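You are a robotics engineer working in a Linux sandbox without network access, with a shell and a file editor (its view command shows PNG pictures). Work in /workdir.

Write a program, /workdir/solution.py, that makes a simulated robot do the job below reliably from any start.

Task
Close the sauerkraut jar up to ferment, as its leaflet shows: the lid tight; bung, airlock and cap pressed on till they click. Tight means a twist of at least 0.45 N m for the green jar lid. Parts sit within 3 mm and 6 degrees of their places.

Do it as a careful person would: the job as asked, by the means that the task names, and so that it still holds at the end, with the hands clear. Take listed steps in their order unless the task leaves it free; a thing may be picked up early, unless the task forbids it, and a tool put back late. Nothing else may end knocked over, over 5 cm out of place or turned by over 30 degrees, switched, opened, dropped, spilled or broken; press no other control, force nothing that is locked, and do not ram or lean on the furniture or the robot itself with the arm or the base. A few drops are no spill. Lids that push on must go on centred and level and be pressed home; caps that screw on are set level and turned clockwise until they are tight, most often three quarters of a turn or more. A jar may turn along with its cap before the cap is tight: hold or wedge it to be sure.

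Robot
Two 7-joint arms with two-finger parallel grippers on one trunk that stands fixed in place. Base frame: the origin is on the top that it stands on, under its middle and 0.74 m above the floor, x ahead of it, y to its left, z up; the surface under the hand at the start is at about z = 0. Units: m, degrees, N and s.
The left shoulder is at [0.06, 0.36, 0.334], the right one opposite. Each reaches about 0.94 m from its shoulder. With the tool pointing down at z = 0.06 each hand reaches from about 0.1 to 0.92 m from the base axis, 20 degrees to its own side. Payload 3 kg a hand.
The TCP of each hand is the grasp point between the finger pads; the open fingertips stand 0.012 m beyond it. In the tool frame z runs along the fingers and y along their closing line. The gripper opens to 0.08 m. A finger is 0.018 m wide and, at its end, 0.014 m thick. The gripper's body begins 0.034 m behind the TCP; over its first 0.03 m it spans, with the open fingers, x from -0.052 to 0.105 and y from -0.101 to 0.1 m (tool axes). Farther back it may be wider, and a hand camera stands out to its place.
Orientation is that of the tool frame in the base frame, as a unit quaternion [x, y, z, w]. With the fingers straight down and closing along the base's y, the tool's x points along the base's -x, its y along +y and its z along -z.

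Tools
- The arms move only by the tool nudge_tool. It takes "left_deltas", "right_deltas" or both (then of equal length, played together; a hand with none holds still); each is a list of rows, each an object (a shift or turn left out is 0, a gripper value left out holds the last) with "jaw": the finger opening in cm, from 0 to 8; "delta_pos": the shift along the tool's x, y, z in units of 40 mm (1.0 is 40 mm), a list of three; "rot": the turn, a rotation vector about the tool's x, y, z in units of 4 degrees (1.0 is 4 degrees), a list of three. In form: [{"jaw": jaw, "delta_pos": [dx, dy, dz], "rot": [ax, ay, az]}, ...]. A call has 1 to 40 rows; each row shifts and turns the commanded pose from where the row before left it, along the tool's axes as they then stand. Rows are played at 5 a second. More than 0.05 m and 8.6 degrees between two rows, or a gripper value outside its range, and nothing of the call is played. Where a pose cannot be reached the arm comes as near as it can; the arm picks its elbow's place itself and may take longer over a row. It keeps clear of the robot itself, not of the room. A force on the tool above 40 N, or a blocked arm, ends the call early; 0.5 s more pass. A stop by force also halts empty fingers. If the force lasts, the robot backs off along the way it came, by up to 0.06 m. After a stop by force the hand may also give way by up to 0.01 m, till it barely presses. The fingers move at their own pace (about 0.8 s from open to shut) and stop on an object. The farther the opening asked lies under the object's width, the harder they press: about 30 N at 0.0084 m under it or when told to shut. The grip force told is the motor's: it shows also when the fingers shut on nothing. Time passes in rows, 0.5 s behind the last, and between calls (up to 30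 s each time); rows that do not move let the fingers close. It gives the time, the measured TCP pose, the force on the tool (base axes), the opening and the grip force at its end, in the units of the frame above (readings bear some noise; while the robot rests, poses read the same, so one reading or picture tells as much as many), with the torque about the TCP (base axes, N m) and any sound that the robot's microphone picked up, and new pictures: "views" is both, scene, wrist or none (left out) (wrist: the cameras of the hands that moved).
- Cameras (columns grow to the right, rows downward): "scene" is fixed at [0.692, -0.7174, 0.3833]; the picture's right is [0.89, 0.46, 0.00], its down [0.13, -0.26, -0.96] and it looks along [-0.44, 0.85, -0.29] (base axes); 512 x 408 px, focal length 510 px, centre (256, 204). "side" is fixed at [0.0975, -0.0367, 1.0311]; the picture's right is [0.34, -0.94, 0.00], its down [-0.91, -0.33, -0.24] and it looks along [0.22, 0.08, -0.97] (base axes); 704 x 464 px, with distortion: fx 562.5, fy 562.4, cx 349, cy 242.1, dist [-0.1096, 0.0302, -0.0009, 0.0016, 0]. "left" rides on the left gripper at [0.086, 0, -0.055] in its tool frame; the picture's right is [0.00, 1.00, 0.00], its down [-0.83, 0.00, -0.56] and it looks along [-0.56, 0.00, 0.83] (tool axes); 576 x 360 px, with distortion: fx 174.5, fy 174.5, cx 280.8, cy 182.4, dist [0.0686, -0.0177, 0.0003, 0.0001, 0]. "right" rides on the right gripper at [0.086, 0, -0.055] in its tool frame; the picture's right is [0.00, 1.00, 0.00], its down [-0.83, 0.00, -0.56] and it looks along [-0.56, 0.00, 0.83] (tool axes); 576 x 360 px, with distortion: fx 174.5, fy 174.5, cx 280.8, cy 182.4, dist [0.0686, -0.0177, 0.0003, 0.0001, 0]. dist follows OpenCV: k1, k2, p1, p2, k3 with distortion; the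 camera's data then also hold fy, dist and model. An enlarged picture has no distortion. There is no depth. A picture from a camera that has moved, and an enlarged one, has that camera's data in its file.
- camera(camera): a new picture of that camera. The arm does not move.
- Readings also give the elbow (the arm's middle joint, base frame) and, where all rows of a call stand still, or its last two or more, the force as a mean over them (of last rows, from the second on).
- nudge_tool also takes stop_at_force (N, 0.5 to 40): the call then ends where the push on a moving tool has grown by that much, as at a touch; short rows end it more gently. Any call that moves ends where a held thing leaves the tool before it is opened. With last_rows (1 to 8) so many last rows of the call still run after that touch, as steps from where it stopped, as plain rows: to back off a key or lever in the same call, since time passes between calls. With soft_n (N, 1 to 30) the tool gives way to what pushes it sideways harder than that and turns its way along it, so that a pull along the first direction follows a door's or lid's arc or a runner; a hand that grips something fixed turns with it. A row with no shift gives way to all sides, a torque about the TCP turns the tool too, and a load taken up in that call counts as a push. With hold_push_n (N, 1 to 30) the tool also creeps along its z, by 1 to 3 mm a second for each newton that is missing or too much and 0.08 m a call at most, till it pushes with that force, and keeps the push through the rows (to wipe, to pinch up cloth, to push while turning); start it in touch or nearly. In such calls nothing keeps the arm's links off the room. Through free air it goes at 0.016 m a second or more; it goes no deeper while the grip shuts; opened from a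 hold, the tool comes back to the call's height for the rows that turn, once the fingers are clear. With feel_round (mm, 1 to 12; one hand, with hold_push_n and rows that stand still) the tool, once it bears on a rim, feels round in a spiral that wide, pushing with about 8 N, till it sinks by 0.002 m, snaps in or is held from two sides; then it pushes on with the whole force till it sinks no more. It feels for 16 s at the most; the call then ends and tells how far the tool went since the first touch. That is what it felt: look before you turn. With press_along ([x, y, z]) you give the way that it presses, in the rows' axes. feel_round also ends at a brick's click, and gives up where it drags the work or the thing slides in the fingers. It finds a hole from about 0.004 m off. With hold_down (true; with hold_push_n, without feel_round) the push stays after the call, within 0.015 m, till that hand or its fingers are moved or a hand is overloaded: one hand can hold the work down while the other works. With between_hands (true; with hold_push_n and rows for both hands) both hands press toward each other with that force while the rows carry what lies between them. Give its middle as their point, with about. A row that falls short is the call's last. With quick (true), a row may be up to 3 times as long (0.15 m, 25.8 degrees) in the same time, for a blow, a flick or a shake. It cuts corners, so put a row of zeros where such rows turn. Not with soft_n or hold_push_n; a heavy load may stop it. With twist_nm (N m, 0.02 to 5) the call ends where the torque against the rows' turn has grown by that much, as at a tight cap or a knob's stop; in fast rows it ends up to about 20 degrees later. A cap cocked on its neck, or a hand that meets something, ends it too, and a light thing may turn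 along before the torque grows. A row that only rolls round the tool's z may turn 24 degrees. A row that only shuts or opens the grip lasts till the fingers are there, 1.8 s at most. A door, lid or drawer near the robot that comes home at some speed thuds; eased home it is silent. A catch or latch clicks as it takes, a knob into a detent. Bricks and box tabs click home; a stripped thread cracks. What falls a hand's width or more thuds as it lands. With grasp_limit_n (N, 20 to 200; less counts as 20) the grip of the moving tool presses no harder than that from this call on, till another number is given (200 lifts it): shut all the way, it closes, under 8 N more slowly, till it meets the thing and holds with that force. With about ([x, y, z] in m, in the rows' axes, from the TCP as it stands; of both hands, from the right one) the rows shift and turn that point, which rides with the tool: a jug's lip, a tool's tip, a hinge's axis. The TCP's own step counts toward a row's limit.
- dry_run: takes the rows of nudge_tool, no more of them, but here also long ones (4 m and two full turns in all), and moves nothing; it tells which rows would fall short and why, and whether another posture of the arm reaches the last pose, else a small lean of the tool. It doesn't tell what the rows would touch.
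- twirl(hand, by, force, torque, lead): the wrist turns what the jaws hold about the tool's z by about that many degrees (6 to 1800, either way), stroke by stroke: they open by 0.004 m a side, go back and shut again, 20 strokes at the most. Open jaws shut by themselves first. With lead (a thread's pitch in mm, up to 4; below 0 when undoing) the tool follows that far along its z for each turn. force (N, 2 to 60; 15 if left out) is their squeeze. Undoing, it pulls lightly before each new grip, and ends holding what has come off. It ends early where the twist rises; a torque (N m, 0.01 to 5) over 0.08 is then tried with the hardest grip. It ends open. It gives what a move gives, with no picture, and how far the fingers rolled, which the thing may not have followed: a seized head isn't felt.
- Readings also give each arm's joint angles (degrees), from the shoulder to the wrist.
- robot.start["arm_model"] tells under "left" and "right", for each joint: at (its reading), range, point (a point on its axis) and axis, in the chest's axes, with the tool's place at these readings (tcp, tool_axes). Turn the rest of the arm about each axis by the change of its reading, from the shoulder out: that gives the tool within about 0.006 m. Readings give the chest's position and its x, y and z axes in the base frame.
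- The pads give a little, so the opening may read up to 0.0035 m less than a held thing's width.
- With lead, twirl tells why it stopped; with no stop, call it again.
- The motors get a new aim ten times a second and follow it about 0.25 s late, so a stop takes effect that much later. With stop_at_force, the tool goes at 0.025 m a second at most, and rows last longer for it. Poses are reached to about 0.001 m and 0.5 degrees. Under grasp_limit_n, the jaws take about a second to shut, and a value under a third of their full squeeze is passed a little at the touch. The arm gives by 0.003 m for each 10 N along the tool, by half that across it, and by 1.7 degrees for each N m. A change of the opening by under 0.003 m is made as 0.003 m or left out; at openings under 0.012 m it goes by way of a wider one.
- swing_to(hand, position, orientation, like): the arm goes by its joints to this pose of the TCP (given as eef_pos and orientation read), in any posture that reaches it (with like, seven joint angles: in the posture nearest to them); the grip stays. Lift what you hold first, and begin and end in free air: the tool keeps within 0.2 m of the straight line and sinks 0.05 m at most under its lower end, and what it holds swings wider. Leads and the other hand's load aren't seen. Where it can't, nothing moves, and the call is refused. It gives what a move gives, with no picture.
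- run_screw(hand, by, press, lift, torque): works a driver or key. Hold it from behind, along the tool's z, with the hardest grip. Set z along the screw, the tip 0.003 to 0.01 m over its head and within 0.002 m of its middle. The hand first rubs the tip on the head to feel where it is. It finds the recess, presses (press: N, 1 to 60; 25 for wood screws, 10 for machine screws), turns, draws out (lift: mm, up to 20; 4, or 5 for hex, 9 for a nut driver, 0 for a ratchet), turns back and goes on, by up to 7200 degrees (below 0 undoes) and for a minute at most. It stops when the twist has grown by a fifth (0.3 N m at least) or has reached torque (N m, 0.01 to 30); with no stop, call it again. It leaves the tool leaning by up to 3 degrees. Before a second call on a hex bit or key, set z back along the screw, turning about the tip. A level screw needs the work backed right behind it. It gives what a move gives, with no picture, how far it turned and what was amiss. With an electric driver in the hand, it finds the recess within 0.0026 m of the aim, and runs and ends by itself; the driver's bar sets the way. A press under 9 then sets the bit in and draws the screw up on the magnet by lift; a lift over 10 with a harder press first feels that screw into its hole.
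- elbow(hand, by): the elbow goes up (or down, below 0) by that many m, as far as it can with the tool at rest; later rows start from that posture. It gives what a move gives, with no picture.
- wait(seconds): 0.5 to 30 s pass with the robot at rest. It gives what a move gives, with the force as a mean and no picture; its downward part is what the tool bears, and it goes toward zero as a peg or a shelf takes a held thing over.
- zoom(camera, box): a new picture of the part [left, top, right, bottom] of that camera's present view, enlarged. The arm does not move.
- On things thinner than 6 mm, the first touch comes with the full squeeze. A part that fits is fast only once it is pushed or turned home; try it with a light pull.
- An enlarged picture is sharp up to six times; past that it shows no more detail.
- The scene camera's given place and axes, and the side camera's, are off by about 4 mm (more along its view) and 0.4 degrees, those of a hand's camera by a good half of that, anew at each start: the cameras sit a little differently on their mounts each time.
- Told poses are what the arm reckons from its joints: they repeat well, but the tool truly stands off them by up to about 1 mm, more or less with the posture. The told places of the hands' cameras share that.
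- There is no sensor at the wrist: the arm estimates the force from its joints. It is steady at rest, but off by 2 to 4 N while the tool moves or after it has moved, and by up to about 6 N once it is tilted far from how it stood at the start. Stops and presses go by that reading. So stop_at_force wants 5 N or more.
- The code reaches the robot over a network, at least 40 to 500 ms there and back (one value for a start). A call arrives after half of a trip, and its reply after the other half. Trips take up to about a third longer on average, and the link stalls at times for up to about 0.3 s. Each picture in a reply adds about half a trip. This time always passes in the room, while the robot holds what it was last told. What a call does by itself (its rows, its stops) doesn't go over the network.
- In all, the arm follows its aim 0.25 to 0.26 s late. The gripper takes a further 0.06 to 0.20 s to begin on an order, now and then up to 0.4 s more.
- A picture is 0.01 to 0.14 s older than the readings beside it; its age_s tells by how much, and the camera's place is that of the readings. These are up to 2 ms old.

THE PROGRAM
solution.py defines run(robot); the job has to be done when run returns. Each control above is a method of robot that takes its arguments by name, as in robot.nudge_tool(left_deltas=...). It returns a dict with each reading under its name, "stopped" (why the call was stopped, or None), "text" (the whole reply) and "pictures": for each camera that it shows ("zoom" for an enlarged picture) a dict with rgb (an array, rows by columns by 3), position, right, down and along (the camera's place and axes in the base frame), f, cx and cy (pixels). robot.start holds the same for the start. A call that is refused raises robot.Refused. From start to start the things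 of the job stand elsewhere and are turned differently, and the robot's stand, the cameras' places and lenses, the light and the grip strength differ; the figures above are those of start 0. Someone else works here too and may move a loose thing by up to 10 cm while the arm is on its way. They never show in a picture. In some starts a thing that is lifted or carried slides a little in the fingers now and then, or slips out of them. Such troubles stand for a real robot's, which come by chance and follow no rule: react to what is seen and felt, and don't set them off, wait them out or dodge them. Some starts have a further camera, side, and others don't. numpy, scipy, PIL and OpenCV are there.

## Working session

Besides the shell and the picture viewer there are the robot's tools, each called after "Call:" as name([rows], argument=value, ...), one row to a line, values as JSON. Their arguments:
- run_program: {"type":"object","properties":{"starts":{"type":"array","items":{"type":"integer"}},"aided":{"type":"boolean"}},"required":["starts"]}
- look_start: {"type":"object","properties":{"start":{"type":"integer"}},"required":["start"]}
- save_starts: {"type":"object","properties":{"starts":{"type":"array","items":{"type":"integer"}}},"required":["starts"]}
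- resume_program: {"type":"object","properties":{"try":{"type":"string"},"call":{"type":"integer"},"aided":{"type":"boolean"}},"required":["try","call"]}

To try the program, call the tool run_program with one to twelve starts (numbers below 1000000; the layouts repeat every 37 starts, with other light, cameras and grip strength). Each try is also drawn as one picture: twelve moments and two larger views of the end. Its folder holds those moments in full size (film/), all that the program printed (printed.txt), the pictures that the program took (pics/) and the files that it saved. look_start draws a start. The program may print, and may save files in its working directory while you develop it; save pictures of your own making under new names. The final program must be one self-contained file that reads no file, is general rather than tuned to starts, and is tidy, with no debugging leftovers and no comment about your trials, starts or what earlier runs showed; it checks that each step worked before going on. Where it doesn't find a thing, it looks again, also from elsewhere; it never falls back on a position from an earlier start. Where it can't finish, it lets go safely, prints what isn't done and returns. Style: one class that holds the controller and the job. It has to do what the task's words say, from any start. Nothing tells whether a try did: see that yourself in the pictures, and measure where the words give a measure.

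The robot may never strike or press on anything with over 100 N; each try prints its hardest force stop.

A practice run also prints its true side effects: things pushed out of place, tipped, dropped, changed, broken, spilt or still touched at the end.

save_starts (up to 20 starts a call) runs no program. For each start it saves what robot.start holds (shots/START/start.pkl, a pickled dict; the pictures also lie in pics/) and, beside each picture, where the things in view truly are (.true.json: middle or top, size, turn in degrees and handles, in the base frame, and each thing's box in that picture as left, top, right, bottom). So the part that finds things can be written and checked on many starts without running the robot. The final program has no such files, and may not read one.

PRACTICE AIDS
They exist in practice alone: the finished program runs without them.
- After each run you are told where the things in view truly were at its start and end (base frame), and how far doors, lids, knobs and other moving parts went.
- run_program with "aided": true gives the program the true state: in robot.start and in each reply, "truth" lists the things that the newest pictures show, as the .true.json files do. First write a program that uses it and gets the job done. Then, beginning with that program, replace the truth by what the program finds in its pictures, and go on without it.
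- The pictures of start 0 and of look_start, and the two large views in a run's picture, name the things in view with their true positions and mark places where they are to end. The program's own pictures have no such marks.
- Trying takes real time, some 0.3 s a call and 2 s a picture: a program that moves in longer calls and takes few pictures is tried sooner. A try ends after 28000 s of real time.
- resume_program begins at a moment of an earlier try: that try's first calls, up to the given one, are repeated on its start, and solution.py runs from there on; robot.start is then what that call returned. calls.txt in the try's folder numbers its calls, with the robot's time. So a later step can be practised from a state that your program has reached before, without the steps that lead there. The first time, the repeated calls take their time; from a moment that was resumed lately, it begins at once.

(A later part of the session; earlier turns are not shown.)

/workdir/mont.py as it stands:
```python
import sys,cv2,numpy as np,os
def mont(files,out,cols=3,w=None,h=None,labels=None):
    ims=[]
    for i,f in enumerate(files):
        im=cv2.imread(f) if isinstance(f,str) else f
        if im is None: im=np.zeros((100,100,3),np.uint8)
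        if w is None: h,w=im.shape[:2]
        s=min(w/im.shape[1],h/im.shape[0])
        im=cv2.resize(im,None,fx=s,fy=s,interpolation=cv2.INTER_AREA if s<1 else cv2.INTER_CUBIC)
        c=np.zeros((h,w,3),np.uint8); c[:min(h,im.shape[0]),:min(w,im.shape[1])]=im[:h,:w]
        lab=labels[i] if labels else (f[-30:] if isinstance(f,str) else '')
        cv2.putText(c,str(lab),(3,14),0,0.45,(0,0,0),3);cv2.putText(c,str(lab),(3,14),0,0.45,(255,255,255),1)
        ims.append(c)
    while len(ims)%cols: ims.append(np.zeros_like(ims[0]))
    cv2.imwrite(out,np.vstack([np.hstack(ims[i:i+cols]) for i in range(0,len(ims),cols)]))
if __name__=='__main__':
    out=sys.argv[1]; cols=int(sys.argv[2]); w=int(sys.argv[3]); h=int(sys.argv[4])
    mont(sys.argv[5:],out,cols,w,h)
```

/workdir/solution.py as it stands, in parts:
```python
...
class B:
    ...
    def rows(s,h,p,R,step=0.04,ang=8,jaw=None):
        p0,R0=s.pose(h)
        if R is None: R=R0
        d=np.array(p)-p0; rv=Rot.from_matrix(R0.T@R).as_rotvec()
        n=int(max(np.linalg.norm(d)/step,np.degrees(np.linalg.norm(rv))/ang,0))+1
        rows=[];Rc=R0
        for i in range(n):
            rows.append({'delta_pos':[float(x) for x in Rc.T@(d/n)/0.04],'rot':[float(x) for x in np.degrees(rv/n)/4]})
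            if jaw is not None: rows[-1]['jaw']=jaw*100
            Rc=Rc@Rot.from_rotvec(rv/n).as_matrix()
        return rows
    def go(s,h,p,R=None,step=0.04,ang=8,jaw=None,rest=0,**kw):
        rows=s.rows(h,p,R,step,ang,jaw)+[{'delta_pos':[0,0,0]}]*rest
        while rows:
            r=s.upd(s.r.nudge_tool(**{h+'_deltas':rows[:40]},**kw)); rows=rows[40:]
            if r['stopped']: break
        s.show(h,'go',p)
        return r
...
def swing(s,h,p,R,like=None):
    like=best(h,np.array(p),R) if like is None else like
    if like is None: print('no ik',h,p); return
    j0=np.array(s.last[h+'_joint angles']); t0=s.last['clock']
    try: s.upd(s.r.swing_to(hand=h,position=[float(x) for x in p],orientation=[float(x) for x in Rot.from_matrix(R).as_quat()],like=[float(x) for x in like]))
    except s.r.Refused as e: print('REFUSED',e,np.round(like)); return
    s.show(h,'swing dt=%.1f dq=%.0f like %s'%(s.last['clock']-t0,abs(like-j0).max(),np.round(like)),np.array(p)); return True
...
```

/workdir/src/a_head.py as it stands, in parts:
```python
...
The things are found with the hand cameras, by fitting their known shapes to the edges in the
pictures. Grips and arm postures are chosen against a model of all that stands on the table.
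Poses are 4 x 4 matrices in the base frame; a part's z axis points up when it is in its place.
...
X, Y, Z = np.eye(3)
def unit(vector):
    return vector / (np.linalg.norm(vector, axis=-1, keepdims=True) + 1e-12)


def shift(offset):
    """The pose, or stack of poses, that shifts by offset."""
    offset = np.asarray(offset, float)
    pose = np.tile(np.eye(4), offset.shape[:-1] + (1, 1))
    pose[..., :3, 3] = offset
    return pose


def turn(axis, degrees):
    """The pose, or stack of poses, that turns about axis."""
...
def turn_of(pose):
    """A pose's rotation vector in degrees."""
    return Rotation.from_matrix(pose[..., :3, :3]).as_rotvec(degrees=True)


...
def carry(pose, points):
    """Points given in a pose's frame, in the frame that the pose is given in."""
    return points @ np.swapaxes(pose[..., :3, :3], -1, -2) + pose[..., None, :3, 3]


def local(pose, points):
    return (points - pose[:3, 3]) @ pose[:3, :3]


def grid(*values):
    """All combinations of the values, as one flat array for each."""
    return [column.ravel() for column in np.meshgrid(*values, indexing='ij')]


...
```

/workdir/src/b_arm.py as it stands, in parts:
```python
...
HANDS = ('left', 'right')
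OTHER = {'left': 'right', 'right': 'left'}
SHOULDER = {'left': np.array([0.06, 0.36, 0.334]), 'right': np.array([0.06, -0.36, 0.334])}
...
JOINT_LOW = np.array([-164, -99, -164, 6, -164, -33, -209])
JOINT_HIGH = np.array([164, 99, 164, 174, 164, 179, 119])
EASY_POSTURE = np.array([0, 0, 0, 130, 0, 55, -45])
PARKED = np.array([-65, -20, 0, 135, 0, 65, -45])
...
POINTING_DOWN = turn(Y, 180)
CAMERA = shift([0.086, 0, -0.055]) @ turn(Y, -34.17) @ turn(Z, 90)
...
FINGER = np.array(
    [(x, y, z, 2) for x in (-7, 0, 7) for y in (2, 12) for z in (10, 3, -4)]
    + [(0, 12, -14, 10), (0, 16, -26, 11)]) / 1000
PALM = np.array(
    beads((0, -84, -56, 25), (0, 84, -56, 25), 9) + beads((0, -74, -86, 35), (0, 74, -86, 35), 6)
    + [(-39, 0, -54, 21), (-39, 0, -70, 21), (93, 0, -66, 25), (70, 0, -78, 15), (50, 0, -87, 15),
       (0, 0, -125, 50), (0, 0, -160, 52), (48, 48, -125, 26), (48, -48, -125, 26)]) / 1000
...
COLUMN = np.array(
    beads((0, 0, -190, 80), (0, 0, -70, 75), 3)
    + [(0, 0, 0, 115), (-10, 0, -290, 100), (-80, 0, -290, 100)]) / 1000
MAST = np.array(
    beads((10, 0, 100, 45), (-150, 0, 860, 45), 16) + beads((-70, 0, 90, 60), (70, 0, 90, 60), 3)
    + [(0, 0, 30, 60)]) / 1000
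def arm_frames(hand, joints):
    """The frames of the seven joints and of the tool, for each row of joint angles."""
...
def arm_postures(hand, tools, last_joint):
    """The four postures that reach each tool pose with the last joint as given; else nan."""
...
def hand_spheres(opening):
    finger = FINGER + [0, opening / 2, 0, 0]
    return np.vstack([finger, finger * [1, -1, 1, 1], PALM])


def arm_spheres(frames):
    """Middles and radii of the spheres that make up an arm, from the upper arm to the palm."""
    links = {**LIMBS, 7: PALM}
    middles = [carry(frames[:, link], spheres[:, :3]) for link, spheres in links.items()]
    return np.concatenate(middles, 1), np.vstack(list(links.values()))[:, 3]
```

```bash
cd /workdir && cat > src/c_shapes.py <<'EOF'
# The things.
CELL, RIM = 0.00025, 0.012


def turned(profile, colour=None, **facts):
    """A solid of revolution from its (radius, height) profile, with a table of distances."""
    profile = np.array(profile) / 1000
    radius, height = profile.max(0)
    mask = np.zeros((int((height + 2 * RIM) / CELL), int((radius + RIM) / CELL)), np.uint8)
    cv2.fillPoly(mask, [np.int32((profile + [0, RIM]) / CELL * 16)], 1, shift=4)
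    outside, inside = (cv2.distanceTransform(part, cv2.DIST_L2, 5) for part in (1 - mask, mask))
    return SimpleNamespace(profile=profile, radius=radius, height=height, colour=colour,
                           table=(outside - inside) * CELL, **facts)


def block(face, planes, colour):
    """A convex body: the corners of the face that shows, and its planes (normal, offset)."""
    planes = np.array(planes, float)
    return SimpleNamespace(face=np.array(face) / 1000, colour=colour, table=None,
                           normals=unit(planes[:, :3]), offsets=planes[:, 3] / 1000)


def board(half):
    return block([(half, half, 9), (-half, half, 9), (-half, -half, 9), (half, -half, 9)],
                 [(*normal, half) for normal in (X, -X, Y, -Y)] + [(*Z, 9)], None)


def distance(shape, points):
    """How far points, given in a shape's frame, lie outside it."""
    if shape.table is None:
        return (points @ shape.normals.T - shape.offsets).max(-1)
    rows, columns = (points[..., 2] + RIM) / CELL, np.hypot(points[..., 0], points[..., 1]) / CELL
    row = np.clip(rows, 0, shape.table.shape[0] - 1)
    column = np.minimum(columns, shape.table.shape[1] - 1)
    near = shape.table[(row + 0.5).astype(int), (column + 0.5).astype(int)]
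    return near + np.hypot(rows - row, columns - column) * CELL


SHAPES = {
    'jar': turned([(0, 0), (54, 0), (54, 85), (46, 96), (46, 118), (42, 118), (42, 96), (50.5, 84),
                   (50.5, 80), (0, 80)]),
    'guard': turned([(0, 0), (39, 0), (39, 4), (5.5, 4), (5.5, 33), (4, 35), (0, 35)]),
    'weight': turned([(7, 0), (34, 0), (34, 12), (13, 12), (13, 29), (7, 29)]),
    'seal': turned([(36.5, 0), (41, 0), (41, 7), (46, 7), (46, 12), (36.5, 12)]),
    'lid': turned([(47.5, 0), (50.5, 0), (50.5, 22), (24, 22), (24, 37), (9, 37), (9, 18), (47.5, 18)]),
    'bung': turned([(4.5, 0), (8.7, 0), (8.7, 13), (13, 13), (13, 25), (6, 25), (4.5, 22)]),
    'body': turned([(0, 0), (3, 0), (4, 2), (4, 20), (12, 20), (18, 25), (18, 75), (16, 75), (16, 26), (0, 26)]),
    'bell': turned([(8, 0), (10.5, 0), (10.5, 35), (0, 35), (0, 33), (8, 33)]),
    'cap': turned([(18.5, 0), (21, 0), (21, 13), (0, 13), (0, 10), (18.5, 10)]),
    'stand': turned([(5, 0), (19, 0), (19, 24), (5, 24)]),
    'large board': board(125),
    'small board': board(80),
    'leaflet': block([(-96, -210, 0), (-96, 210, 0), (90, 210, 265), (90, -210, 265)],
                     [(-265, 0, 186, 79), (*X, 97), (*Y, 210), (*-Y, 210), (*Z, 265)], None),
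}


EOF
cat > src/e_move.py <<'EOF'
class Fermenter:
    """The controller and the job."""

    class Trouble(Exception):
        """A step did not work."""

    def __init__(self, robot):
        self.robot = robot
        self.reading = robot.start
        self.lens = dict(robot.start['pictures'])
        self.camera = {hand: CAMERA for hand in HANDS}
        self.wood = {}
        self.poses = {}
        self.load = None
        self.unseen_height = 0.27
        self.settled = True
        self.random = np.random.default_rng(0)

    # ----- Readings and plain moves -----

    def call(self, control, **arguments):
        self.reading = getattr(self.robot, control)(**arguments)
        self.settled = control == 'wait'
        return self.reading

    def tool(self, hand):
        pose = shift(self.reading[f'{hand}_eef_pos'])
        pose[:3, :3] = Rotation.from_quat(self.reading[f'{hand}_orientation']).as_matrix()
        return pose

    def joints(self, hand):
        return np.array(self.reading[f'{hand}_joint angles'])

    def opening(self, hand):
        return self.reading[f'{hand}_opening']

    def force(self, hand):
        return np.array(self.reading[f'{hand}_ft_force'])

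    def play(self, hand, rows, **options):
        """Plays rows till their end or a stop; tells whether they were stopped."""
        for first in range(0, len(rows), 40):
            if self.call('nudge_tool', **{f'{hand}_deltas': rows[first:first + 40]},
                         **options)['stopped']:
                return True
        return False

    def rows_to(self, hand, target, step):
        way = np.linalg.inv(self.tool(hand)) @ target
        offset, rotation = way[:3, 3], turn_of(way)
        count = int(max(np.linalg.norm(offset) / step, np.linalg.norm(rotation) / 6)) + 1
        turns = Rotation.from_rotvec(np.outer(np.arange(count), rotation / count), degrees=True)
        return [{'delta_pos': (part / count / 0.04).tolist(), 'rot': (rotation / count / 4).tolist()}
                for part in turns.inv().apply(offset)]

    def glide(self, hand, target, step=0.015, **options):
        """Moves the tool along a straight line; tells whether it was stopped."""
        return self.play(hand, self.rows_to(hand, target, step), **options)

    def set_jaws(self, hand, opening):
        self.play(hand, [{'jaw': float(np.clip(opening * 100, 0, 8))}])

    # ----- Room to move in -----

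    def gap(self, points, skip=()):
        """How far points are from the table and the things on it."""
        gap = points[..., 2] - self.unseen_height
        low = points[..., 2] < 0.4
        nearest, points = gap[low], points[low]
        for name, pose in self.poses.items():
            if name not in skip:
                nearest = np.minimum(nearest, distance(SHAPES[name], local(pose, points)))
        gap[low] = nearest
        return gap

    def hand_room(self, tools, opening, skip=()):
        spheres = hand_spheres(opening)
        return (self.gap(carry(tools, spheres[:, :3]), skip) - spheres[:, 3]).min(-1)

    def arm_room(self, hand, frames):
        """How far an arm keeps from the things and from the robot itself."""
        def between(middles, radii, spheres):
            gaps = cdist(middles.reshape(-1, 3), spheres[:, :3]) - spheres[:, 3]
            return (gaps.min(1).reshape(len(middles), -1) - radii).min(1)

        middles, radii = arm_spheres(frames)
        other = OTHER[hand]
        other_frames = arm_frames(other, self.joints(other))
        other_middles, other_radii = arm_spheres(other_frames)
        tips = [carry(other_frames[0, 7], FINGER[-1:, :3] * 0)[0].tolist() + [0.04]]
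        others = np.vstack([np.c_[other_middles[0], other_radii], tips, MAST,
                            COLUMN + [*SHOULDER[other], 0]])
        limbs = slice(3, -len(PALM))
        upper_arm = middles[:, :3, None] - middles[:, None, -len(PALM):]
        return np.min([
            (self.gap(middles[:, limbs]) - radii[limbs]).min(1),
            between(middles, radii, others),
            between(middles[:, 3:], radii[3:], COLUMN + [*SHOULDER[hand], 0]),
            (np.linalg.norm(upper_arm, axis=-1) - radii[0] - radii[-len(PALM):]).min((1, 2))], 0)

    def travel_room(self, hand, joints):
        frames = arm_frames(hand, joints)
        room = np.minimum(self.arm_room(hand, frames),
                          self.hand_room(frames[:, 7], self.opening(hand)))
        if self.load and self.load.hand == hand:
            profile = SHAPES[self.load.name].profile
            rings = carry(turn(Z, np.arange(0, 360, 30)), np.insert(profile, 1, 0, 1))
            points = carry(frames[:, 7] @ self.load.pose, rings.reshape(-1, 3))
            room = np.minimum(room, self.gap(points).min(-1))
        return room

    def postures(self, hand, tracks, start=None):
        """For tracks of tool poses: the cost of the best free posture, and its first angles."""
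        last_joint = np.arange(JOINT_LOW[6] + 9, JOINT_HIGH[6] - 6, 8.0)
        joints = arm_postures(hand, tracks[:, None], last_joint[:, None])
        joints = np.moveaxis(joints, 3, 2).reshape(len(tracks), -1, tracks.shape[1], 7)
        spare = np.minimum(joints - JOINT_LOW, JOINT_HIGH - joints).min(2)
        change = np.abs(joints - joints[:, :, :1]).max((2, 3))
        easy = EASY_POSTURE - X[0] * 0 + np.eye(7)[0] * 25
        costs = ((4 / np.maximum(spare, 1e-3)).sum(-1) + (change / 40) ** 2
                 + (((joints[:, :, 0] - easy) / [120, 90, 90, 150, 110, 110, 250]) ** 2).sum(-1))
        if start is not None:
            costs += np.abs(joints[:, :, 0] - start).max(-1) / 150
        costs[~((spare.min(-1) > 3) & (change < 50))] = np.inf
        order = np.argsort(costs, 1)[:, :8]
        costs = np.take_along_axis(costs, order, 1)
        joints = np.take_along_axis(joints, order[..., None, None], 1)
        usable = np.isfinite(costs)
        if usable.any():
            room = self.arm_room(hand, arm_frames(hand, joints[usable].reshape(-1, 7)))
            room = room.reshape(-1, tracks.shape[1]).min(1)
            costs[usable] += np.where(room > 0, 0.004 / (np.abs(room) + 0.002), np.inf)
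        best = np.arange(len(tracks)), costs.argmin(1)
        return costs[best], joints[best][:, 0]

    def route(self, hand, goal):
        """Postures between which the arm can swing clear of everything, the goal last."""
        start = self.joints(hand)
        margin = min(0.014, *self.travel_room(hand, np.array([start, goal]))) - 0.002
        stops = np.linspace(start, goal, 5)
        tools = shift(np.outer([0.04, 0.1, 0.2], Z))[:, None] @ arm_frames(hand, stops)[:, 7]
        raised = arm_postures(hand, tools, stops[:, 6])
        raised = raised[np.abs(raised - stops[:, None]).max(-1) < 70]
        for spread in (8, 20, 40):
            loose = np.repeat(np.vstack([stops, raised]), 3, 0)
            nodes = np.vstack([raised, loose + self.random.normal(0, spread, loose.shape)])
            nodes = nodes[((nodes > JOINT_LOW + 4) & (nodes < JOINT_HIGH - 8)).all(1)]
            nodes = np.vstack([start, goal, nodes[self.travel_room(hand, nodes) > margin + 0.01]])
            lengths, free = cdist(nodes, nodes) + 30, set()
            for _ in range(150):
                before = dijkstra(lengths, indices=0, return_predecessors=True)[1]
                if before[1] < 0:
                    break
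                path = [1]
                while path[0]:
                    path.insert(0, before[path[0]])
                for leg in sorted(set(zip(path, path[1:])) - free):
                    ends = nodes[list(leg)]
                    steps = np.linspace(*ends, int(np.ptp(ends, axis=0).max() / 2) + 2)
                    if self.travel_room(hand, steps).min() < margin:
                        lengths[leg] = lengths[leg[::-1]] = 0
                        break
                    free.add(leg)
                else:
                    return nodes[path[1:]]
        raise self.Trouble(f'the {hand} arm has no free way')

    def swing(self, hand, goal):
        for stop in self.route(hand, goal):
            start = self.joints(hand)
            legs = int(np.abs(stop - start).max() / 70) + 1
            for joints in np.linspace(start, stop, legs + 1)[1:]:
                tool = arm_frames(hand, joints)[0, 7]
                try:
                    self.call('swing_to', hand=hand, position=tool[:3, 3].tolist(),
                              orientation=Rotation.from_matrix(tool[:3, :3]).as_quat().tolist(),
                              like=joints.tolist())
                except self.robot.Refused as refusal:
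                    raise self.Trouble(f'the {hand} arm did not swing: {refusal}')
                if self.reading['stopped']:
                    raise self.Trouble(self.reading['stopped'])

    def park(self, hand):
        if np.abs(self.joints(hand) - PARKED).max() > 10:
            self.swing(hand, PARKED)

    # ----- Pictures -----

    def eye(self, hand):
        return self.tool(hand) @ self.camera[hand]

    def picture(self, hand, middle, radius):
        """An enlarged picture of what lies within radius of a point."""
        if not self.settled:
            self.call('wait', seconds=0.5)
        lens, eye = self.lens[hand], self.eye(hand)
        size = np.array(lens['rgb'].shape[1::-1])
        points = local(eye, middle) + radius * np.array([X, -X, Y, -Y, Z, -Z])
        rays = np.clip(points[:, :2] / np.maximum(points[:, 2:], 0.01), -1.5, 1.5)
        bend = np.polyval([*lens['dist'][1::-1], 1], np.minimum((rays ** 2).sum(1), 2))
        pixels = np.clip(lens['f'] * rays * bend[:, None] + [lens['cx'], lens['cy']], 0, size)
        half = size / 2 * np.clip((np.ptp(pixels, axis=0) / size).max(), 1 / 6, 1)
        centre = np.clip((pixels.min(0) + pixels.max(0)) / 2, half, size - half)
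        box = [int(round(value)) for value in (*(centre - half), *(centre + half))]
        shot = self.robot.zoom(camera=hand, box=box)['pictures']['zoom']
        return self.view(hand, shot)

    def stand_back(self, hands, middle, span, heights=(55, 70, 85), headings=None, skip=()):
        """Brings a camera to where it has a free view of a point from about this far."""
        headings = np.arange(0, 360, 20) if headings is None else headings
        heading, height, slant, far = grid(headings, heights, (5, 22, 38), (1, 1.3))
        sights = shift(middle) @ turn(Z, heading) @ turn(Y, height - 90) @ shift(np.outer(far * span, Z))
        tools = sights @ POINTING_DOWN @ turn(Y, slant) @ shift(-CAMERA[:3, 3])
        line = middle + np.linspace(0.1, 0.8, 12)[:, None] * (sights[:, None, :3, 3] - middle)
        hidden = np.clip(1 - self.gap(line, skip).min(1) / 0.02, 0, 3)
        choices = []
        for hand in hands:
            free = np.flatnonzero(self.hand_room(tools, self.opening(hand)) > 0.02)
            if len(free):
                costs, joints = self.postures(hand, tools[free, None], self.joints(hand))
                costs += 2 * hidden[free] + far[free]
                choices.append((costs.min(), hand, joints[costs.argmin()]))
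        cost, hand, joints = min(choices, key=lambda choice: choice[0], default=(np.inf, 0, 0))
        if not np.isfinite(cost):
            raise self.Trouble('no camera can be brought into view')
        self.swing(hand, joints)
        return hand

EOF
cat > dev/collect.py <<'EOF'
import pickle,time
NAMES={'jar':'sauerkraut jar','guard':'cabbage guard','weight':'stoneware weight','seal':'jar seal','lid':'green jar lid','bung':'rubber bung','body':'airlock body','bell':'airlock bell','cap':'airlock cap','large board':'jar parts board','small board':'airlock board','leaflet':'fermenting jar leaflet'}
class Dev(Fermenter):
    def __init__(s,robot):
        Fermenter.__init__(s,robot); s.truth={}; s.n=0; s.tag=''
        s.note(robot.start)
    def note(s,r):
        for t in r.get('truth') or []: s.truth[t['name']]=t
    def view(s,hand,shot):
        d=dict(shot); d.update(hand=hand,tool=s.tool(hand),opening=s.opening(hand),joints={h:s.joints(h) for h in HANDS},truth=dict(s.truth),tag=s.tag)
        pickle.dump(d,open('v%02d_%s.pkl'%(s.n,s.tag),'wb')); s.n+=1
def run(robot):
    s=Dev(robot)
    C=lambda n:np.array(s.truth[NAMES[n]]['centre'])
    s.park('left')
    for hand,spot,parts in(('right',[0.34,-0.16,0],['jar','bung','body','bell','cap']),('left',[0.34,0.28,0],['jar','guard','weight','seal','lid'])):
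        s.unseen_height=0.27; s.poses={}
        t=time.process_time()
        s.stand_back([hand],np.array(spot,float),0.5,heights=(80,),headings=(-20,0,20))
        print(hand,'lookout',s.tool(hand)[:3,3].round(3),s.joints(hand),s.reading['clock'],time.process_time()-t)
        s.note(robot.camera(camera=hand))
        s.tag='fingers'; s.picture(hand,s.tool(hand)[:3,3],0.058)
        s.tag='wide'; s.picture(hand,np.array([0.42,spot[1],0.05]),0.36)
        s.tag='mid'; s.picture(hand,np.array(spot,float),0.2)
        for n in parts:
            s.tag='far_'+n; s.picture(hand,C(n),SHAPES[n].radius+0.03)
        s.unseen_height=0
        for n,k in NAMES.items():
            if k in s.truth:
                t=s.truth[k]; c=np.array(t['centre'])
                s.poses[n]=shift([c[0],c[1],max(0,t['foot_top_z'][0])])@turn(Z,t['yaw']+90)
        for n in parts:
            t=time.process_time()
            try: s.stand_back([hand],C(n),0.17+SHAPES[n].radius,heights=(50,65),skip=(n,))
            except s.Trouble as e: print(n,e); continue
            print(n,s.tool(hand)[:3,3].round(3),s.joints(hand),s.reading['clock'],round(time.process_time()-t,1))
            s.tag='near_'+n; s.picture(hand,C(n),max(SHAPES[n].radius,SHAPES[n].height/2)+0.015)
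        if hand=='right': s.park(hand)
EOF
cat src/a_head.py src/b_arm.py src/c_shapes.py src/e_move.py dev/collect.py > solution.py
cat > fake.py <<'EOF'
import pickle,json,glob,numpy as np
class Fake:
    """kinematic stand-in for offline checks"""
    class Refused(Exception): pass
    def __init__(f,s,ns):
        f.start=pickle.load(open(f'/workdir/shots/{s}/start.pkl','rb')); f.ns=ns; T={}
        for p in glob.glob(f'/workdir/shots/{s}/pics/*.true.json'):
            for t in json.load(open(p))['things']: T[t['name']]=t
        f.start['truth']=list(T.values()); f.r=dict(f.start)
    def swing_to(f,hand,position,orientation,like):
        f.r=dict(f.r); f.r['clock']+=0.9+abs(np.array(like)-f.r[hand+'_joint angles']).max()/38
        f.r.update({hand+'_eef_pos':position,hand+'_orientation':orientation,hand+'_joint angles':list(np.round(like,1))}); return f.r
    def wait(f,seconds): return f.r
    def camera(f,camera): return f.r
    def zoom(f,camera,box): return {'pictures':{'zoom':{'box':box}}}
EOF
mkdir -p /tmp/w && cd /tmp/w && python3 - <<'EOF'
import sys; sys.path.insert(0,'/workdir')
from fake import Fake
ns={}; exec(open('/workdir/solution.py').read(),ns)
for s in (0,18): ns['run'](Fake(s,ns))
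EOF
```

```text
right lookout [ 0.327 -0.165  0.421] [ 20.4 -34.5  11.  136.    8.   90.    8. ] 5.4150005087658855 0.015301795999999923
jar [0.293 0.005 0.212] [ 45.3  -9.6  12.1 149.9   6.6  37.5 -48. ] 7.788684719292201 0.1
bung [ 0.373 -0.147  0.115] [ 16.8   2.5  18.5 152.  -10.1  37.9 -16. ] 9.530789982450095 0.1
body [ 0.38  -0.289  0.121] [  7.3  -6.8   7.8 162.8 -14.8  34.1 -32. ] 10.851842614029042 0.1
bell [ 0.313 -0.069  0.123] [ 20.7  -2.1  29.  159.4  10.5  21.8 -80. ] 13.015000508765883 0.1
cap [ 0.312 -0.279  0.165] [  27.6  -12.9  -20.4  159.4   12.9   64.5 -160. ] 16.92026366666062 0.1
left lookout [0.306 0.293 0.403] [  6.7 -36.4   8.  139.7   1.  104.2  -8. ] 25.432182088274896 0.012550633999999894
jar [0.295 0.016 0.212] [ 40.6 -12.2  14.9 152.2   9.3  38.7 -72. ] 28.0556693769867 0.1
guard [0.334 0.428 0.187] [   3.   -16.1  -29.4  157.4   13.4   66.2 -152. ] 31.960932534881437 0.1
weight [0.292 0.258 0.185] [  22.6  -15.5   -5.8  158.4    8.9   70.9 -168. ] 33.48194828384446 0.1
seal [0.492 0.392 0.152] [   3.8    4.4  -11.9  141.7   20.6   47.3 -144. ] 35.01352723121288 0.1
lid [0.396 0.2   0.206] [  18.3  -12.6    0.8  152.2   21.8   53.1 -136. ] 36.361828405681706 0.1
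right lookout [ 0.327 -0.165  0.421] [ 39.  -33.8  -3.7 136.1   1.3  89.2  16. ] 5.591702367310438 0.012371284000000093
jar [0.24  0.047 0.212] [ 44.2  -8.1  22.  147.9   7.8  37.4 -40. ] 7.965386577836753 0.1
bung [ 0.224 -0.139  0.115] [ 41.4 -12.6  14.1 169.9   3.3  35.3  -8. ] 9.707491840994647 0.1
body [ 0.365 -0.125  0.147] [ 41.9  -7.   -4.6 160.8   1.5  23.4 -24. ] 11.099151450096794 0.1
bell [ 0.266 -0.084  0.118] [ 35.4  -3.8  20.4 159.8 -13.9  33.9 -32. ] 12.658258778109605 0.1
cap [ 0.278 -0.183  0.167] [  47.5  -10.5  -18.6  156.7   14.8   65.  -160. ] 17.826679830741185 0.1
left lookout [0.306 0.293 0.403] [  6.7 -36.4   8.  139.7   1.  104.2  -8. ] 26.33859825235546 0.011259654999999924
jar [0.235 0.076 0.189] [ 59.4 -16.5   0.8 158.3  -5.4  50.6 -16. ] 28.649142746843047 0.1
guard [0.26  0.411 0.239] [   4.   -33.   -21.   161.6   -5.7   84.6 -168. ] 35.34914274684305 0.0
weight [0.241 0.213 0.185] [  45.9  -19.1  -13.4  161.5    4.2   71.3 -168. ] 37.35098887564927 0.1
seal [0.336 0.434 0.185] [  22.5  -14.2  -44.9  153.1    2.3   70.  -160. ] 39.07993538837633 0.1
lid [0.39  0.283 0.201] [   9.5   -8.1   -7.6  148.4   23.3   68.6 -152. ] 40.96190239638518 0.1
```

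Call:
run_program(starts=[2,8,13,21,28,34], aided=true)

```text
start 2: the program ran to its end; ended at 61 s after 61 calls; force stops 0; side effects: none; picture: runs/014_start2/film.png
truly, at the start (base frame, m): sauerkraut jar middle [0.249, 0.063, 0.059], turned 72.0 degrees; cabbage guard middle [0.239, 0.399, 0.027], turned 2.0 degrees; stoneware weight middle [0.224, 0.225, 0.024], turned -111.0 degrees; jar seal middle [0.433, 0.446, 0.011], turned 152.0 degrees; airlock bell middle [0.294, -0.155, 0.027], turned 8.0 degrees; green jar lid middle [0.352, 0.305, 0.028], turned 97.0 degrees; rubber bung middle [0.399, -0.061, 0.013], turned 127.0 degrees; airlock body middle [0.26, -0.01, 0.018], turned 85.0 degrees; airlock cap middle [0.239, -0.221, 0.016], turned -138.0 degrees; fermenting jar leaflet middle [0.58, 0.029, 0.133], turned -92.0 degrees
truly, at the end (base frame, m): sauerkraut jar middle [0.249, 0.063, 0.059], turned 72.0 degrees; cabbage guard middle [0.239, 0.399, 0.027], turned 2.0 degrees; stoneware weight middle [0.224, 0.225, 0.024], turned -111.0 degrees; jar seal middle [0.433, 0.446, 0.011], turned 152.0 degrees; airlock bell middle [0.294, -0.155, 0.027], turned 8.0 degrees; green jar lid middle [0.352, 0.305, 0.028], turned 97.0 degrees; rubber bung middle [0.399, -0.061, 0.013], turned 127.0 degrees; airlock body middle [0.26, -0.01, 0.018], turned 85.0 degrees; airlock cap middle [0.239, -0.221, 0.016], turned -138.0 degrees; jar parts board middle [0.333, 0.294, 0.005], turned -88.0 degrees; fermenting jar leaflet middle [0.58, 0.029, 0.133], turned -92.0 degrees
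right lookout [ 0.326 -0.165  0.42 ] [ 20.1 -34.7  11.2 136.1   8.2  89.7   8.1] 6.3 0.015013655000000015
jar [0.25  0.057 0.212] [ 41.1  -5.9  24.3 145.5   6.9  37.7 -40. ] 11.2 0.1
bung [ 0.398 -0.067  0.105] [ 30.   12.5  12.2 139.8 -16.4  39.5 -24. ] 14.2 0.1
body [ 0.264 -0.017  0.116] [ 45.9   3.5  15.2 151.3 -22.   33.7 -40. ] 16.9 0.1
bell [ 0.291 -0.159  0.118] [ 24.8  -8.6  18.6 164.8  -1.9  35.7 -15.5] 19.8 0.1
cap [ 0.26  -0.221  0.166] [  45.2  -16.4  -21.3  162.3    9.7   65.3 -160.2] 27.1 0.1
left lookout [0.305 0.293 0.403] [  7.2 -36.4   7.8 139.8   0.7 104.2  -7.8] 37.8 0.016792805999999993
jar [0.237 0.084 0.189] [ 37.8 -18.3  21.  158.7   7.1  51.7  -8.1] 42.8 0.1
guard [0.27  0.41  0.191] [  10.3  -24.8  -27.9  163.2   -6.8   74.5 -167.9] 51.2 0.1
weight [0.254 0.225 0.184] [  38.9  -20.8  -15.   163.2    9.9   68.9 -160.1] 54.3 0.1
seal [0.429 0.44  0.185] [  15.8   -8.1  -33.4  149.1   11.6   53.1 -144.6] 57.2 0.1
lid [0.372 0.339 0.201] [  10.   -15.8  -20.3  156.3   23.9   63.7 -143.8] 59.9 0.1

start 8: the program ran to its end; ended at 73 s after 60 calls; force stops 0; side effects: none; picture: runs/014_start8/film.png
truly, at the start (base frame, m): sauerkraut jar middle [0.271, -0.009, 0.059], turned -172.0 degrees; cabbage guard middle [0.288, 0.361, 0.025], turned -172.0 degrees; stoneware weight middle [0.202, 0.169, 0.024], turned -3.0 degrees; jar seal middle [0.463, 0.275, 0.012], turned 90.0 degrees; airlock bell middle [0.217, -0.089, 0.01], turned 25.0 degrees; green jar lid middle [0.327, 0.155, 0.028], turned 157.0 degrees; rubber bung middle [0.373, -0.278, 0.012], turned -166.0 degrees; airlock body middle [0.367, -0.19, 0.027], turned -179.0 degrees; airlock cap middle [0.385, -0.108, 0.012], turned 99.0 degrees; fermenting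 jar leaflet middle [0.565, -0.001, 0.133], turned -88.0 degrees; jar parts board middle [0.32, 0.225, 0.005], turned -90.0 degrees; airlock board middle [0.299, -0.185, 0.017], turned -87.0 degrees
truly, at the end (base frame, m): sauerkraut jar middle [0.271, -0.009, 0.059], turned -172.0 degrees; cabbage guard middle [0.288, 0.361, 0.025], turned -172.0 degrees; stoneware weight middle [0.202, 0.169, 0.024], turned -3.0 degrees; jar seal middle [0.463, 0.275, 0.012], turned 90.0 degrees; airlock bell middle [0.217, -0.089, 0.01], turned 25.0 degrees; green jar lid middle [0.327, 0.155, 0.028], turned 157.0 degrees; rubber bung middle [0.373, -0.278, 0.012], turned -166.0 degrees; airlock body middle [0.367, -0.19, 0.027], turned -179.0 degrees; airlock cap middle [0.385, -0.108, 0.012], turned 99.0 degrees; jar parts board middle [0.32, 0.225, 0.005], turned -90.0 degrees; fermenting jar leaflet middle [0.565, -0.001, 0.133], turned -88.0 degrees; airlock board middle [0.299, -0.185, 0.017], turned -87.0 degrees
right lookout [ 0.326 -0.165  0.421] [ 20.3 -34.7  11.2 136.1   8.   89.8   8.1] 7.3 0.018437268000000007
jar [ 0.275 -0.032  0.189] [ 59.5  -7.8   0.  149.7 -11.2  48.5 -32.2] 15.1 0.1
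bung [ 0.368 -0.282  0.105] [ 16.8  -4.   -1.5 163.  -10.1  33.2 -15.4] 19.3 0.1
body [ 0.361 -0.195  0.125] [ 23.9  -4.    5.8 158.   -3.6  38.8  -7.4] 22.5 0.1
bell [ 0.202 -0.113  0.15 ] [ 39.7 -19.5  23.3 167.4  10.9  44.2  -7.8] 25.9 0.1
cap [ 0.378 -0.114  0.112] [ 31.9   6.3   5.8 147.   -1.9  39.9  -0.6] 30.7 0.1
left lookout [0.306 0.292 0.403] [  6.9 -36.3   8.  139.7   0.8 104.1  -8. ] 42.0 0.015457237999999984
jar [0.268 0.013 0.189] [ 54.3  -4.8   6.2 145.7  -4.7  51.5 -16. ] 50.0 0.1
guard [0.313 0.381 0.19 ] [   0.5  -18.1  -15.8  159.8   10.8   69.8 -159.8] 59.1 0.1
weight [0.229 0.158 0.185] [  32.2  -14.5    9.9  157.3   15.3   71.  -168.3] 63.1 0.1
seal [0.484 0.31  0.152] [  10.5    2.4   -7.9  144.9   23.7   43.8 -136.2] 67.0 0.1
lid [0.364 0.168 0.201] [  31.6   -4.9  -10.   144.6   23.2   69.2 -152.3] 70.6 0.1

start 13: the program ran to its end; ended at 63 s after 58 calls; force stops 0; side effects: none; picture: runs/014_start13/film.png
truly, at the start (base frame, m): sauerkraut jar middle [0.324, 0.007, 0.059], turned -73.0 degrees; cabbage guard middle [0.254, 0.306, 0.027], turned 98.0 degrees; stoneware weight middle [0.245, 0.188, 0.024], turned -90.0 degrees; jar seal middle [0.419, 0.308, 0.015], turned -158.0 degrees; airlock bell middle [0.396, -0.284, 0.018], turned -19.0 degrees; green jar lid middle [0.351, 0.164, 0.028], turned 170.0 degrees; rubber bung middle [0.262, -0.125, 0.011], turned 47.0 degrees; airlock body middle [0.485, -0.084, 0.018], turned -127.0 degrees; airlock cap middle [0.291, -0.184, 0.016], turned -137.0 degrees; fermenting jar leaflet middle [0.613, 0.012, 0.133], turned -86.0 degrees; airlock board middle [0.355, -0.19, 0.017], turned -90.0 degrees; jar parts board middle [0.335, 0.233, 0.005], turned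 -93.0 degrees
truly, at the end (base frame, m): sauerkraut jar middle [0.324, 0.007, 0.059], turned -73.0 degrees; cabbage guard middle [0.254, 0.306, 0.027], turned 98.0 degrees; stoneware weight middle [0.245, 0.188, 0.024], turned -90.0 degrees; jar seal middle [0.419, 0.308, 0.015], turned -158.0 degrees; airlock bell middle [0.396, -0.284, 0.018], turned -19.0 degrees; green jar lid middle [0.351, 0.164, 0.028], turned 170.0 degrees; rubber bung middle [0.262, -0.125, 0.011], turned 47.0 degrees; airlock body middle [0.485, -0.084, 0.018], turned -127.0 degrees; airlock cap middle [0.291, -0.184, 0.016], turned -137.0 degrees; jar parts board middle [0.335, 0.233, 0.005], turned -93.0 degrees; fermenting jar leaflet middle [0.613, 0.012, 0.133], turned -86.0 degrees; airlock board middle [0.355, -0.19, 0.017], turned -90.0 degrees
right lookout [ 0.344 -0.159  0.445] [ 34.  -41.9   1.8 141.2  -0.5  75.8  15.5] 6.7 0.016981325999999963
jar [0.321 0.002 0.212] [ 43.9  -7.5  10.5 147.9   2.6  36.9  -7.7] 13.0 0.1
bung [ 0.258 -0.131  0.104] [ 40.6  -5.4   9.5 165.   -2.2  33.3  -8.1] 16.3 0.1
body [ 0.484 -0.092  0.116] [ 25.8  17.3   8.4 129.9 -17.4  43.7 -32. ] 19.9 0.1
bell [ 0.391 -0.284  0.109] [ 14.6  -1.4  -2.4 158.7   4.9  35.5   8.1] 23.4 0.1
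cap [ 0.282 -0.187  0.116] [ 28.  -11.9  10.1 169.    9.8  35.6   8.9] 26.6 0.1
left lookout [0.306 0.293 0.404] [  6.7 -36.5   8.  139.7   0.9 104.3  -7.9] 37.5 0.015478745000000016
jar [0.326 0.012 0.212] [ 46.9  -8.2   5.1 148.2   5.5  39.2 -72.2] 44.4 0.1
guard [0.284 0.317 0.191] [  20.   -23.4  -20.1  163.6    6.1   71.  -159.8] 50.7 0.1
weight [0.275 0.188 0.184] [  36.7  -13.8   -8.3  157.1   15.3   68.6 -160.5] 54.6 0.1
seal [0.413 0.303 0.189] [  25.2  -11.6  -22.   152.8   12.1   53.2 -144.5] 57.7 0.1
lid [0.394 0.164 0.171] [  28.5   -2.9   -1.1  146.6   10.2   53.1 -160. ] 61.0 0.1

start 21: the program ran to its end; ended at 83 s after 59 calls; force stops 0; side effects: none; picture: runs/014_start21/film.png
truly, at the start (base frame, m): sauerkraut jar middle [0.324, -0.002, 0.059], turned 117.0 degrees; cabbage guard middle [0.265, 0.324, 0.027], turned -99.0 degrees; stoneware weight middle [0.248, 0.176, 0.022], turned 137.0 degrees; jar seal middle [0.429, 0.336, 0.015], turned 130.0 degrees; airlock bell middle [0.37, -0.176, 0.027], turned -58.0 degrees; green jar lid middle [0.443, 0.173, 0.028], turned -87.0 degrees; rubber bung middle [0.448, -0.064, 0.013], turned -69.0 degrees; airlock body middle [0.368, -0.293, 0.018], turned -100.0 degrees; airlock cap middle [0.281, -0.119, 0.013], turned -150.0 degrees; fermenting jar leaflet middle [0.629, 0.022, 0.133], turned -92.0 degrees; jar parts board middle [0.38, 0.229, 0.005], turned -87.0 degrees; airlock board middle [0.364, -0.183, 0.017], turned -94.0 degrees
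truly, at the end (base frame, m): sauerkraut jar middle [0.324, -0.002, 0.059], turned 117.0 degrees; cabbage guard middle [0.265, 0.324, 0.027], turned -99.0 degrees; stoneware weight middle [0.248, 0.176, 0.022], turned 137.0 degrees; jar seal middle [0.429, 0.336, 0.015], turned 130.0 degrees; airlock bell middle [0.37, -0.176, 0.027], turned -58.0 degrees; green jar lid middle [0.443, 0.173, 0.028], turned -87.0 degrees; rubber bung middle [0.448, -0.064, 0.013], turned -69.0 degrees; airlock body middle [0.368, -0.293, 0.018], turned -100.0 degrees; airlock cap middle [0.281, -0.119, 0.013], turned -150.0 degrees; jar parts board middle [0.38, 0.229, 0.005], turned -87.0 degrees; fermenting jar leaflet middle [0.629, 0.022, 0.133], turned -92.0 degrees; airlock board middle [0.364, -0.183, 0.017], turned -94.0 degrees
right lookout [ 0.326 -0.164  0.42 ] [ 20.1 -34.7  11.4 136.2   8.1  89.7   7.8] 6.4 0.019270080999999994
jar [ 0.322 -0.008  0.211] [ 34.6  -9.1  18.9 149.2   6.9  36.9 -32.1] 17.2 0.1
bung [ 0.445 -0.07   0.105] [ 38.4  16.9  -0.3 132.   -6.5  43.2 -16.6] 22.8 0.1
body [ 0.36  -0.293  0.116] [ 12.5  -7.5  -0.7 164.6   4.6  35.4   7.8] 27.4 0.1
bell [ 0.369 -0.181  0.117] [ 40.   -1.9  -7.9 157.9 -18.   33.9 -32.2] 32.2 0.1
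cap [ 0.276 -0.127  0.113] [ 47.1  -5.4   0.8 162.6  -4.3  35.4  -8.3] 36.2 0.1
left lookout [0.305 0.292 0.404] [  6.7 -36.6   8.  139.8   1.1 104.2  -7.8] 48.4 0.015251365999999877
jar [0.327 0.003 0.211] [ 42.3  -6.9  10.4 146.8   6.6  39.3 -72.7] 59.5 0.1
guard [0.295 0.335 0.191] [  23.   -22.   -26.4  161.5    2.6   71.3 -160.5] 66.2 0.1
weight [0.278 0.176 0.182] [  37.4  -12.    -7.3  155.6   16.6   68.1 -160.2] 70.4 0.1
seal [0.457 0.359 0.184] [   8.7    5.1  -16.6  135.    20.2   71.9 -160. ] 75.4 0.1
lid [0.483 0.189 0.171] [  21.9    6.3   -3.3  134.9   14.1   53.9 -151.3] 80.4 0.1

start 28: the program ran to its end; ended at 64 s after 60 calls; force stops 0; side effects: none; picture: runs/014_start28/film.png
truly, at the start (base frame, m): sauerkraut jar middle [0.274, -0.04, 0.059], turned -107.0 degrees; cabbage guard middle [0.227, 0.305, 0.027], turned 159.0 degrees; stoneware weight middle [0.148, 0.152, 0.024], turned -10.0 degrees; jar seal middle [0.366, 0.311, 0.014], turned -8.0 degrees; airlock bell middle [0.346, -0.238, 0.018], turned 86.0 degrees; green jar lid middle [0.274, 0.158, 0.028], turned 20.0 degrees; rubber bung middle [0.347, -0.329, 0.013], turned 99.0 degrees; airlock body middle [0.316, -0.118, 0.018], turned 79.0 degrees; airlock cap middle [0.162, -0.16, 0.014], turned 157.0 degrees; fermenting jar leaflet middle [0.527, -0.042, 0.133], turned -90.0 degrees; airlock board middle [0.233, -0.235, 0.017], turned -99.0 degrees
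truly, at the end (base frame, m): sauerkraut jar middle [0.274, -0.04, 0.059], turned -107.0 degrees; cabbage guard middle [0.227, 0.305, 0.027], turned 159.0 degrees; stoneware weight middle [0.148, 0.152, 0.024], turned -10.0 degrees; jar seal middle [0.366, 0.311, 0.014], turned -8.0 degrees; airlock bell middle [0.346, -0.238, 0.018], turned 86.0 degrees; green jar lid middle [0.274, 0.158, 0.028], turned 20.0 degrees; rubber bung middle [0.347, -0.329, 0.013], turned 99.0 degrees; airlock body middle [0.316, -0.118, 0.018], turned 79.0 degrees; airlock cap middle [0.162, -0.16, 0.014], turned 157.0 degrees; jar parts board middle [0.266, 0.192, 0.005], turned -98.0 degrees; fermenting jar leaflet middle [0.527, -0.042, 0.133], turned -90.0 degrees; airlock board middle [0.233, -0.235, 0.017], turned -99.0 degrees
right lookout [ 0.326 -0.164  0.421] [ 20.2 -34.6  11.2 136.    8.1  89.9   8. ] 7.0 0.01572540499999997
jar [ 0.262 -0.06   0.189] [ 32.3 -12.4  24.7 152.9   5.3  51.4  -8. ] 12.0 0.1
bung [ 0.342 -0.331  0.106] [  4.9  -8.8   1.9 168.7  -4.6  32.9  -9.3] 15.1 0.1
body [ 0.314 -0.125  0.115] [ 41.4  -2.4   3.2 158.5 -12.8  35.4 -24.3] 18.6 0.1
bell [ 0.342 -0.242  0.109] [ 38.6  -6.4 -15.8 164.7  -9.9  34.2  -7.9] 21.6 0.1
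cap [ 0.182 -0.153  0.164] [  62.2  -16.9  -14.6  163.8   13.5   64.4 -159.9] 29.1 0.1
left lookout [0.305 0.292 0.404] [  6.8 -36.4   7.9 139.7   1.1 104.3  -7.8] 40.2 0.015274695999999977
jar [ 0.291 -0.025  0.19 ] [ 35.4  -2.2  26.8 144.2 -17.8  41.7 -64.3] 45.7 0.1
guard [0.259 0.305 0.192] [  25.1  -25.5  -16.2  165.3    0.3   73.7 -167.6] 52.0 0.1
weight [0.175 0.141 0.185] [  53.7  -19.2   -3.2  162.2   17.    68.8 -159.8] 55.3 0.1
seal [0.403 0.311 0.184] [  23.     0.6  -16.8  140.2    4.    74.1 -176.1] 58.6 0.1
lid [0.314 0.158 0.202] [  33.8   -7.7   -4.3  147.4   16.8   72.4 -160.2] 62.1 0.1

start 34: the program ran to its end; ended at 57 s after 58 calls; force stops 0; side effects: none; picture: runs/014_start34/film.png
truly, at the start (base frame, m): sauerkraut jar middle [0.34, 0.157, 0.059], turned 24.0 degrees; cabbage guard middle [0.191, 0.465, 0.025], turned 104.0 degrees; stoneware weight middle [0.223, 0.332, 0.024], turned -126.0 degrees; jar seal middle [0.404, 0.527, 0.011], turned -178.0 degrees; airlock bell middle [0.288, -0.05, 0.027], turned -16.0 degrees; green jar lid middle [0.363, 0.343, 0.028], turned -10.0 degrees; rubber bung middle [0.334, 0.026, 0.022], turned 49.0 degrees; airlock body middle [0.358, -0.052, 0.026], turned 18.0 degrees; airlock cap middle [0.317, -0.13, 0.013], turned -6.0 degrees; fermenting jar leaflet middle [0.576, 0.107, 0.133], turned -90.0 degrees; jar parts board middle [0.318, 0.377, 0.005], turned -94.0 degrees; airlock board middle [0.278, -0.032, 0.017], turned -105.0 degrees
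truly, at the end (base frame, m): sauerkraut jar middle [0.34, 0.157, 0.059], turned 24.0 degrees; cabbage guard middle [0.191, 0.465, 0.025], turned 104.0 degrees; stoneware weight middle [0.223, 0.332, 0.024], turned -126.0 degrees; jar seal middle [0.404, 0.527, 0.011], turned -178.0 degrees; airlock bell middle [0.288, -0.05, 0.027], turned -16.0 degrees; green jar lid middle [0.363, 0.343, 0.028], turned -10.0 degrees; rubber bung middle [0.334, 0.026, 0.022], turned 49.0 degrees; airlock body middle [0.358, -0.052, 0.026], turned 18.0 degrees; airlock cap middle [0.317, -0.13, 0.013], turned -6.0 degrees; jar parts board middle [0.318, 0.377, 0.005], turned -94.0 degrees; fermenting jar leaflet middle [0.576, 0.107, 0.133], turned -90.0 degrees
right lookout [ 0.327 -0.165  0.421] [ 38.5 -34.   -3.3 136.3   1.3  88.9  15.7] 4.7 0.018987438999999995
jar [0.339 0.152 0.212] [ 47.   13.6  14.5 120.9  -3.4  43.4 -16.6] 10.4 0.1
bung [0.333 0.021 0.116] [ 44.6  14.1  10.7 134.8 -11.3  43.9 -15.8] 13.9 0.1
body [ 0.356 -0.06   0.124] [ 46.2   6.3   0.9 144.7 -11.2  40.3 -23.6] 16.6 0.1
bell [ 0.295 -0.039  0.14 ] [ 48.9  -3.9   5.1 158.8   1.5  21.9  -7.5] 20.1 0.1
cap [ 0.31  -0.136  0.113] [ 2.360e+01 -2.900e+00  1.850e+01  1.592e+02  2.400e+00  3.660e+01
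 -1.000e-01] 23.1 0.1
left lookout [0.305 0.293 0.403] [  6.9 -36.4   7.9 139.7   0.9 104.3  -7.9] 32.8 0.01893401799999994
jar [0.322 0.172 0.189] [ 20.6 -18.7  16.5 159.5   5.1  51.8  -7.8] 38.5 0.1
guard [0.227 0.528 0.237] [ -16.9  -29.4  -33.7  157.3   -5.6   82.2 -159.6] 46.0 0.1
weight [0.291 0.332 0.231] [   6.1  -24.6   -1.3  158.1    2.2   81.3 -175.9] 49.2 0.0
seal [0.398 0.522 0.185] [   2.4   -5.7  -30.   146.     2.1   58.4 -168.1] 52.5 0.1
lid [0.396 0.37  0.171] [  11.9  -12.3  -18.3  156.9    7.8   50.1 -151.3] 55.2 0.1
```

```bash
ls /workdir/runs
```

```text
003_start0
004_start0
005_start0
006_start15
007_start15
008_start15
009_start15
010_start15
011_start15
012_start15
013_start15
014_start13
014_start2
014_start21
014_start28
014_start34
014_start8
```

```bash
cd /workdir && cat > show.py <<'EOF'
import sys,glob,pickle,numpy as np
from mont import mont
fs=[f for p in sys.argv[4:] for f in sorted(glob.glob(p))]
mont([pickle.load(open(f,'rb'))['rgb'][:,:,::-1].copy() for f in fs],'m.png',int(sys.argv[1]),int(sys.argv[2]),int(sys.argv[3]),[f[9:-4] for f in fs])
EOF
python3 show.py 4 432 270 'runs/014_start[28]/*wide*' 'runs/014_start[28]/*mid*' 'runs/014_start34/*[dw][ie]*.pkl' 'runs/014_start2[18]/*wide*' | tail -1
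```

```text
(no output)
```

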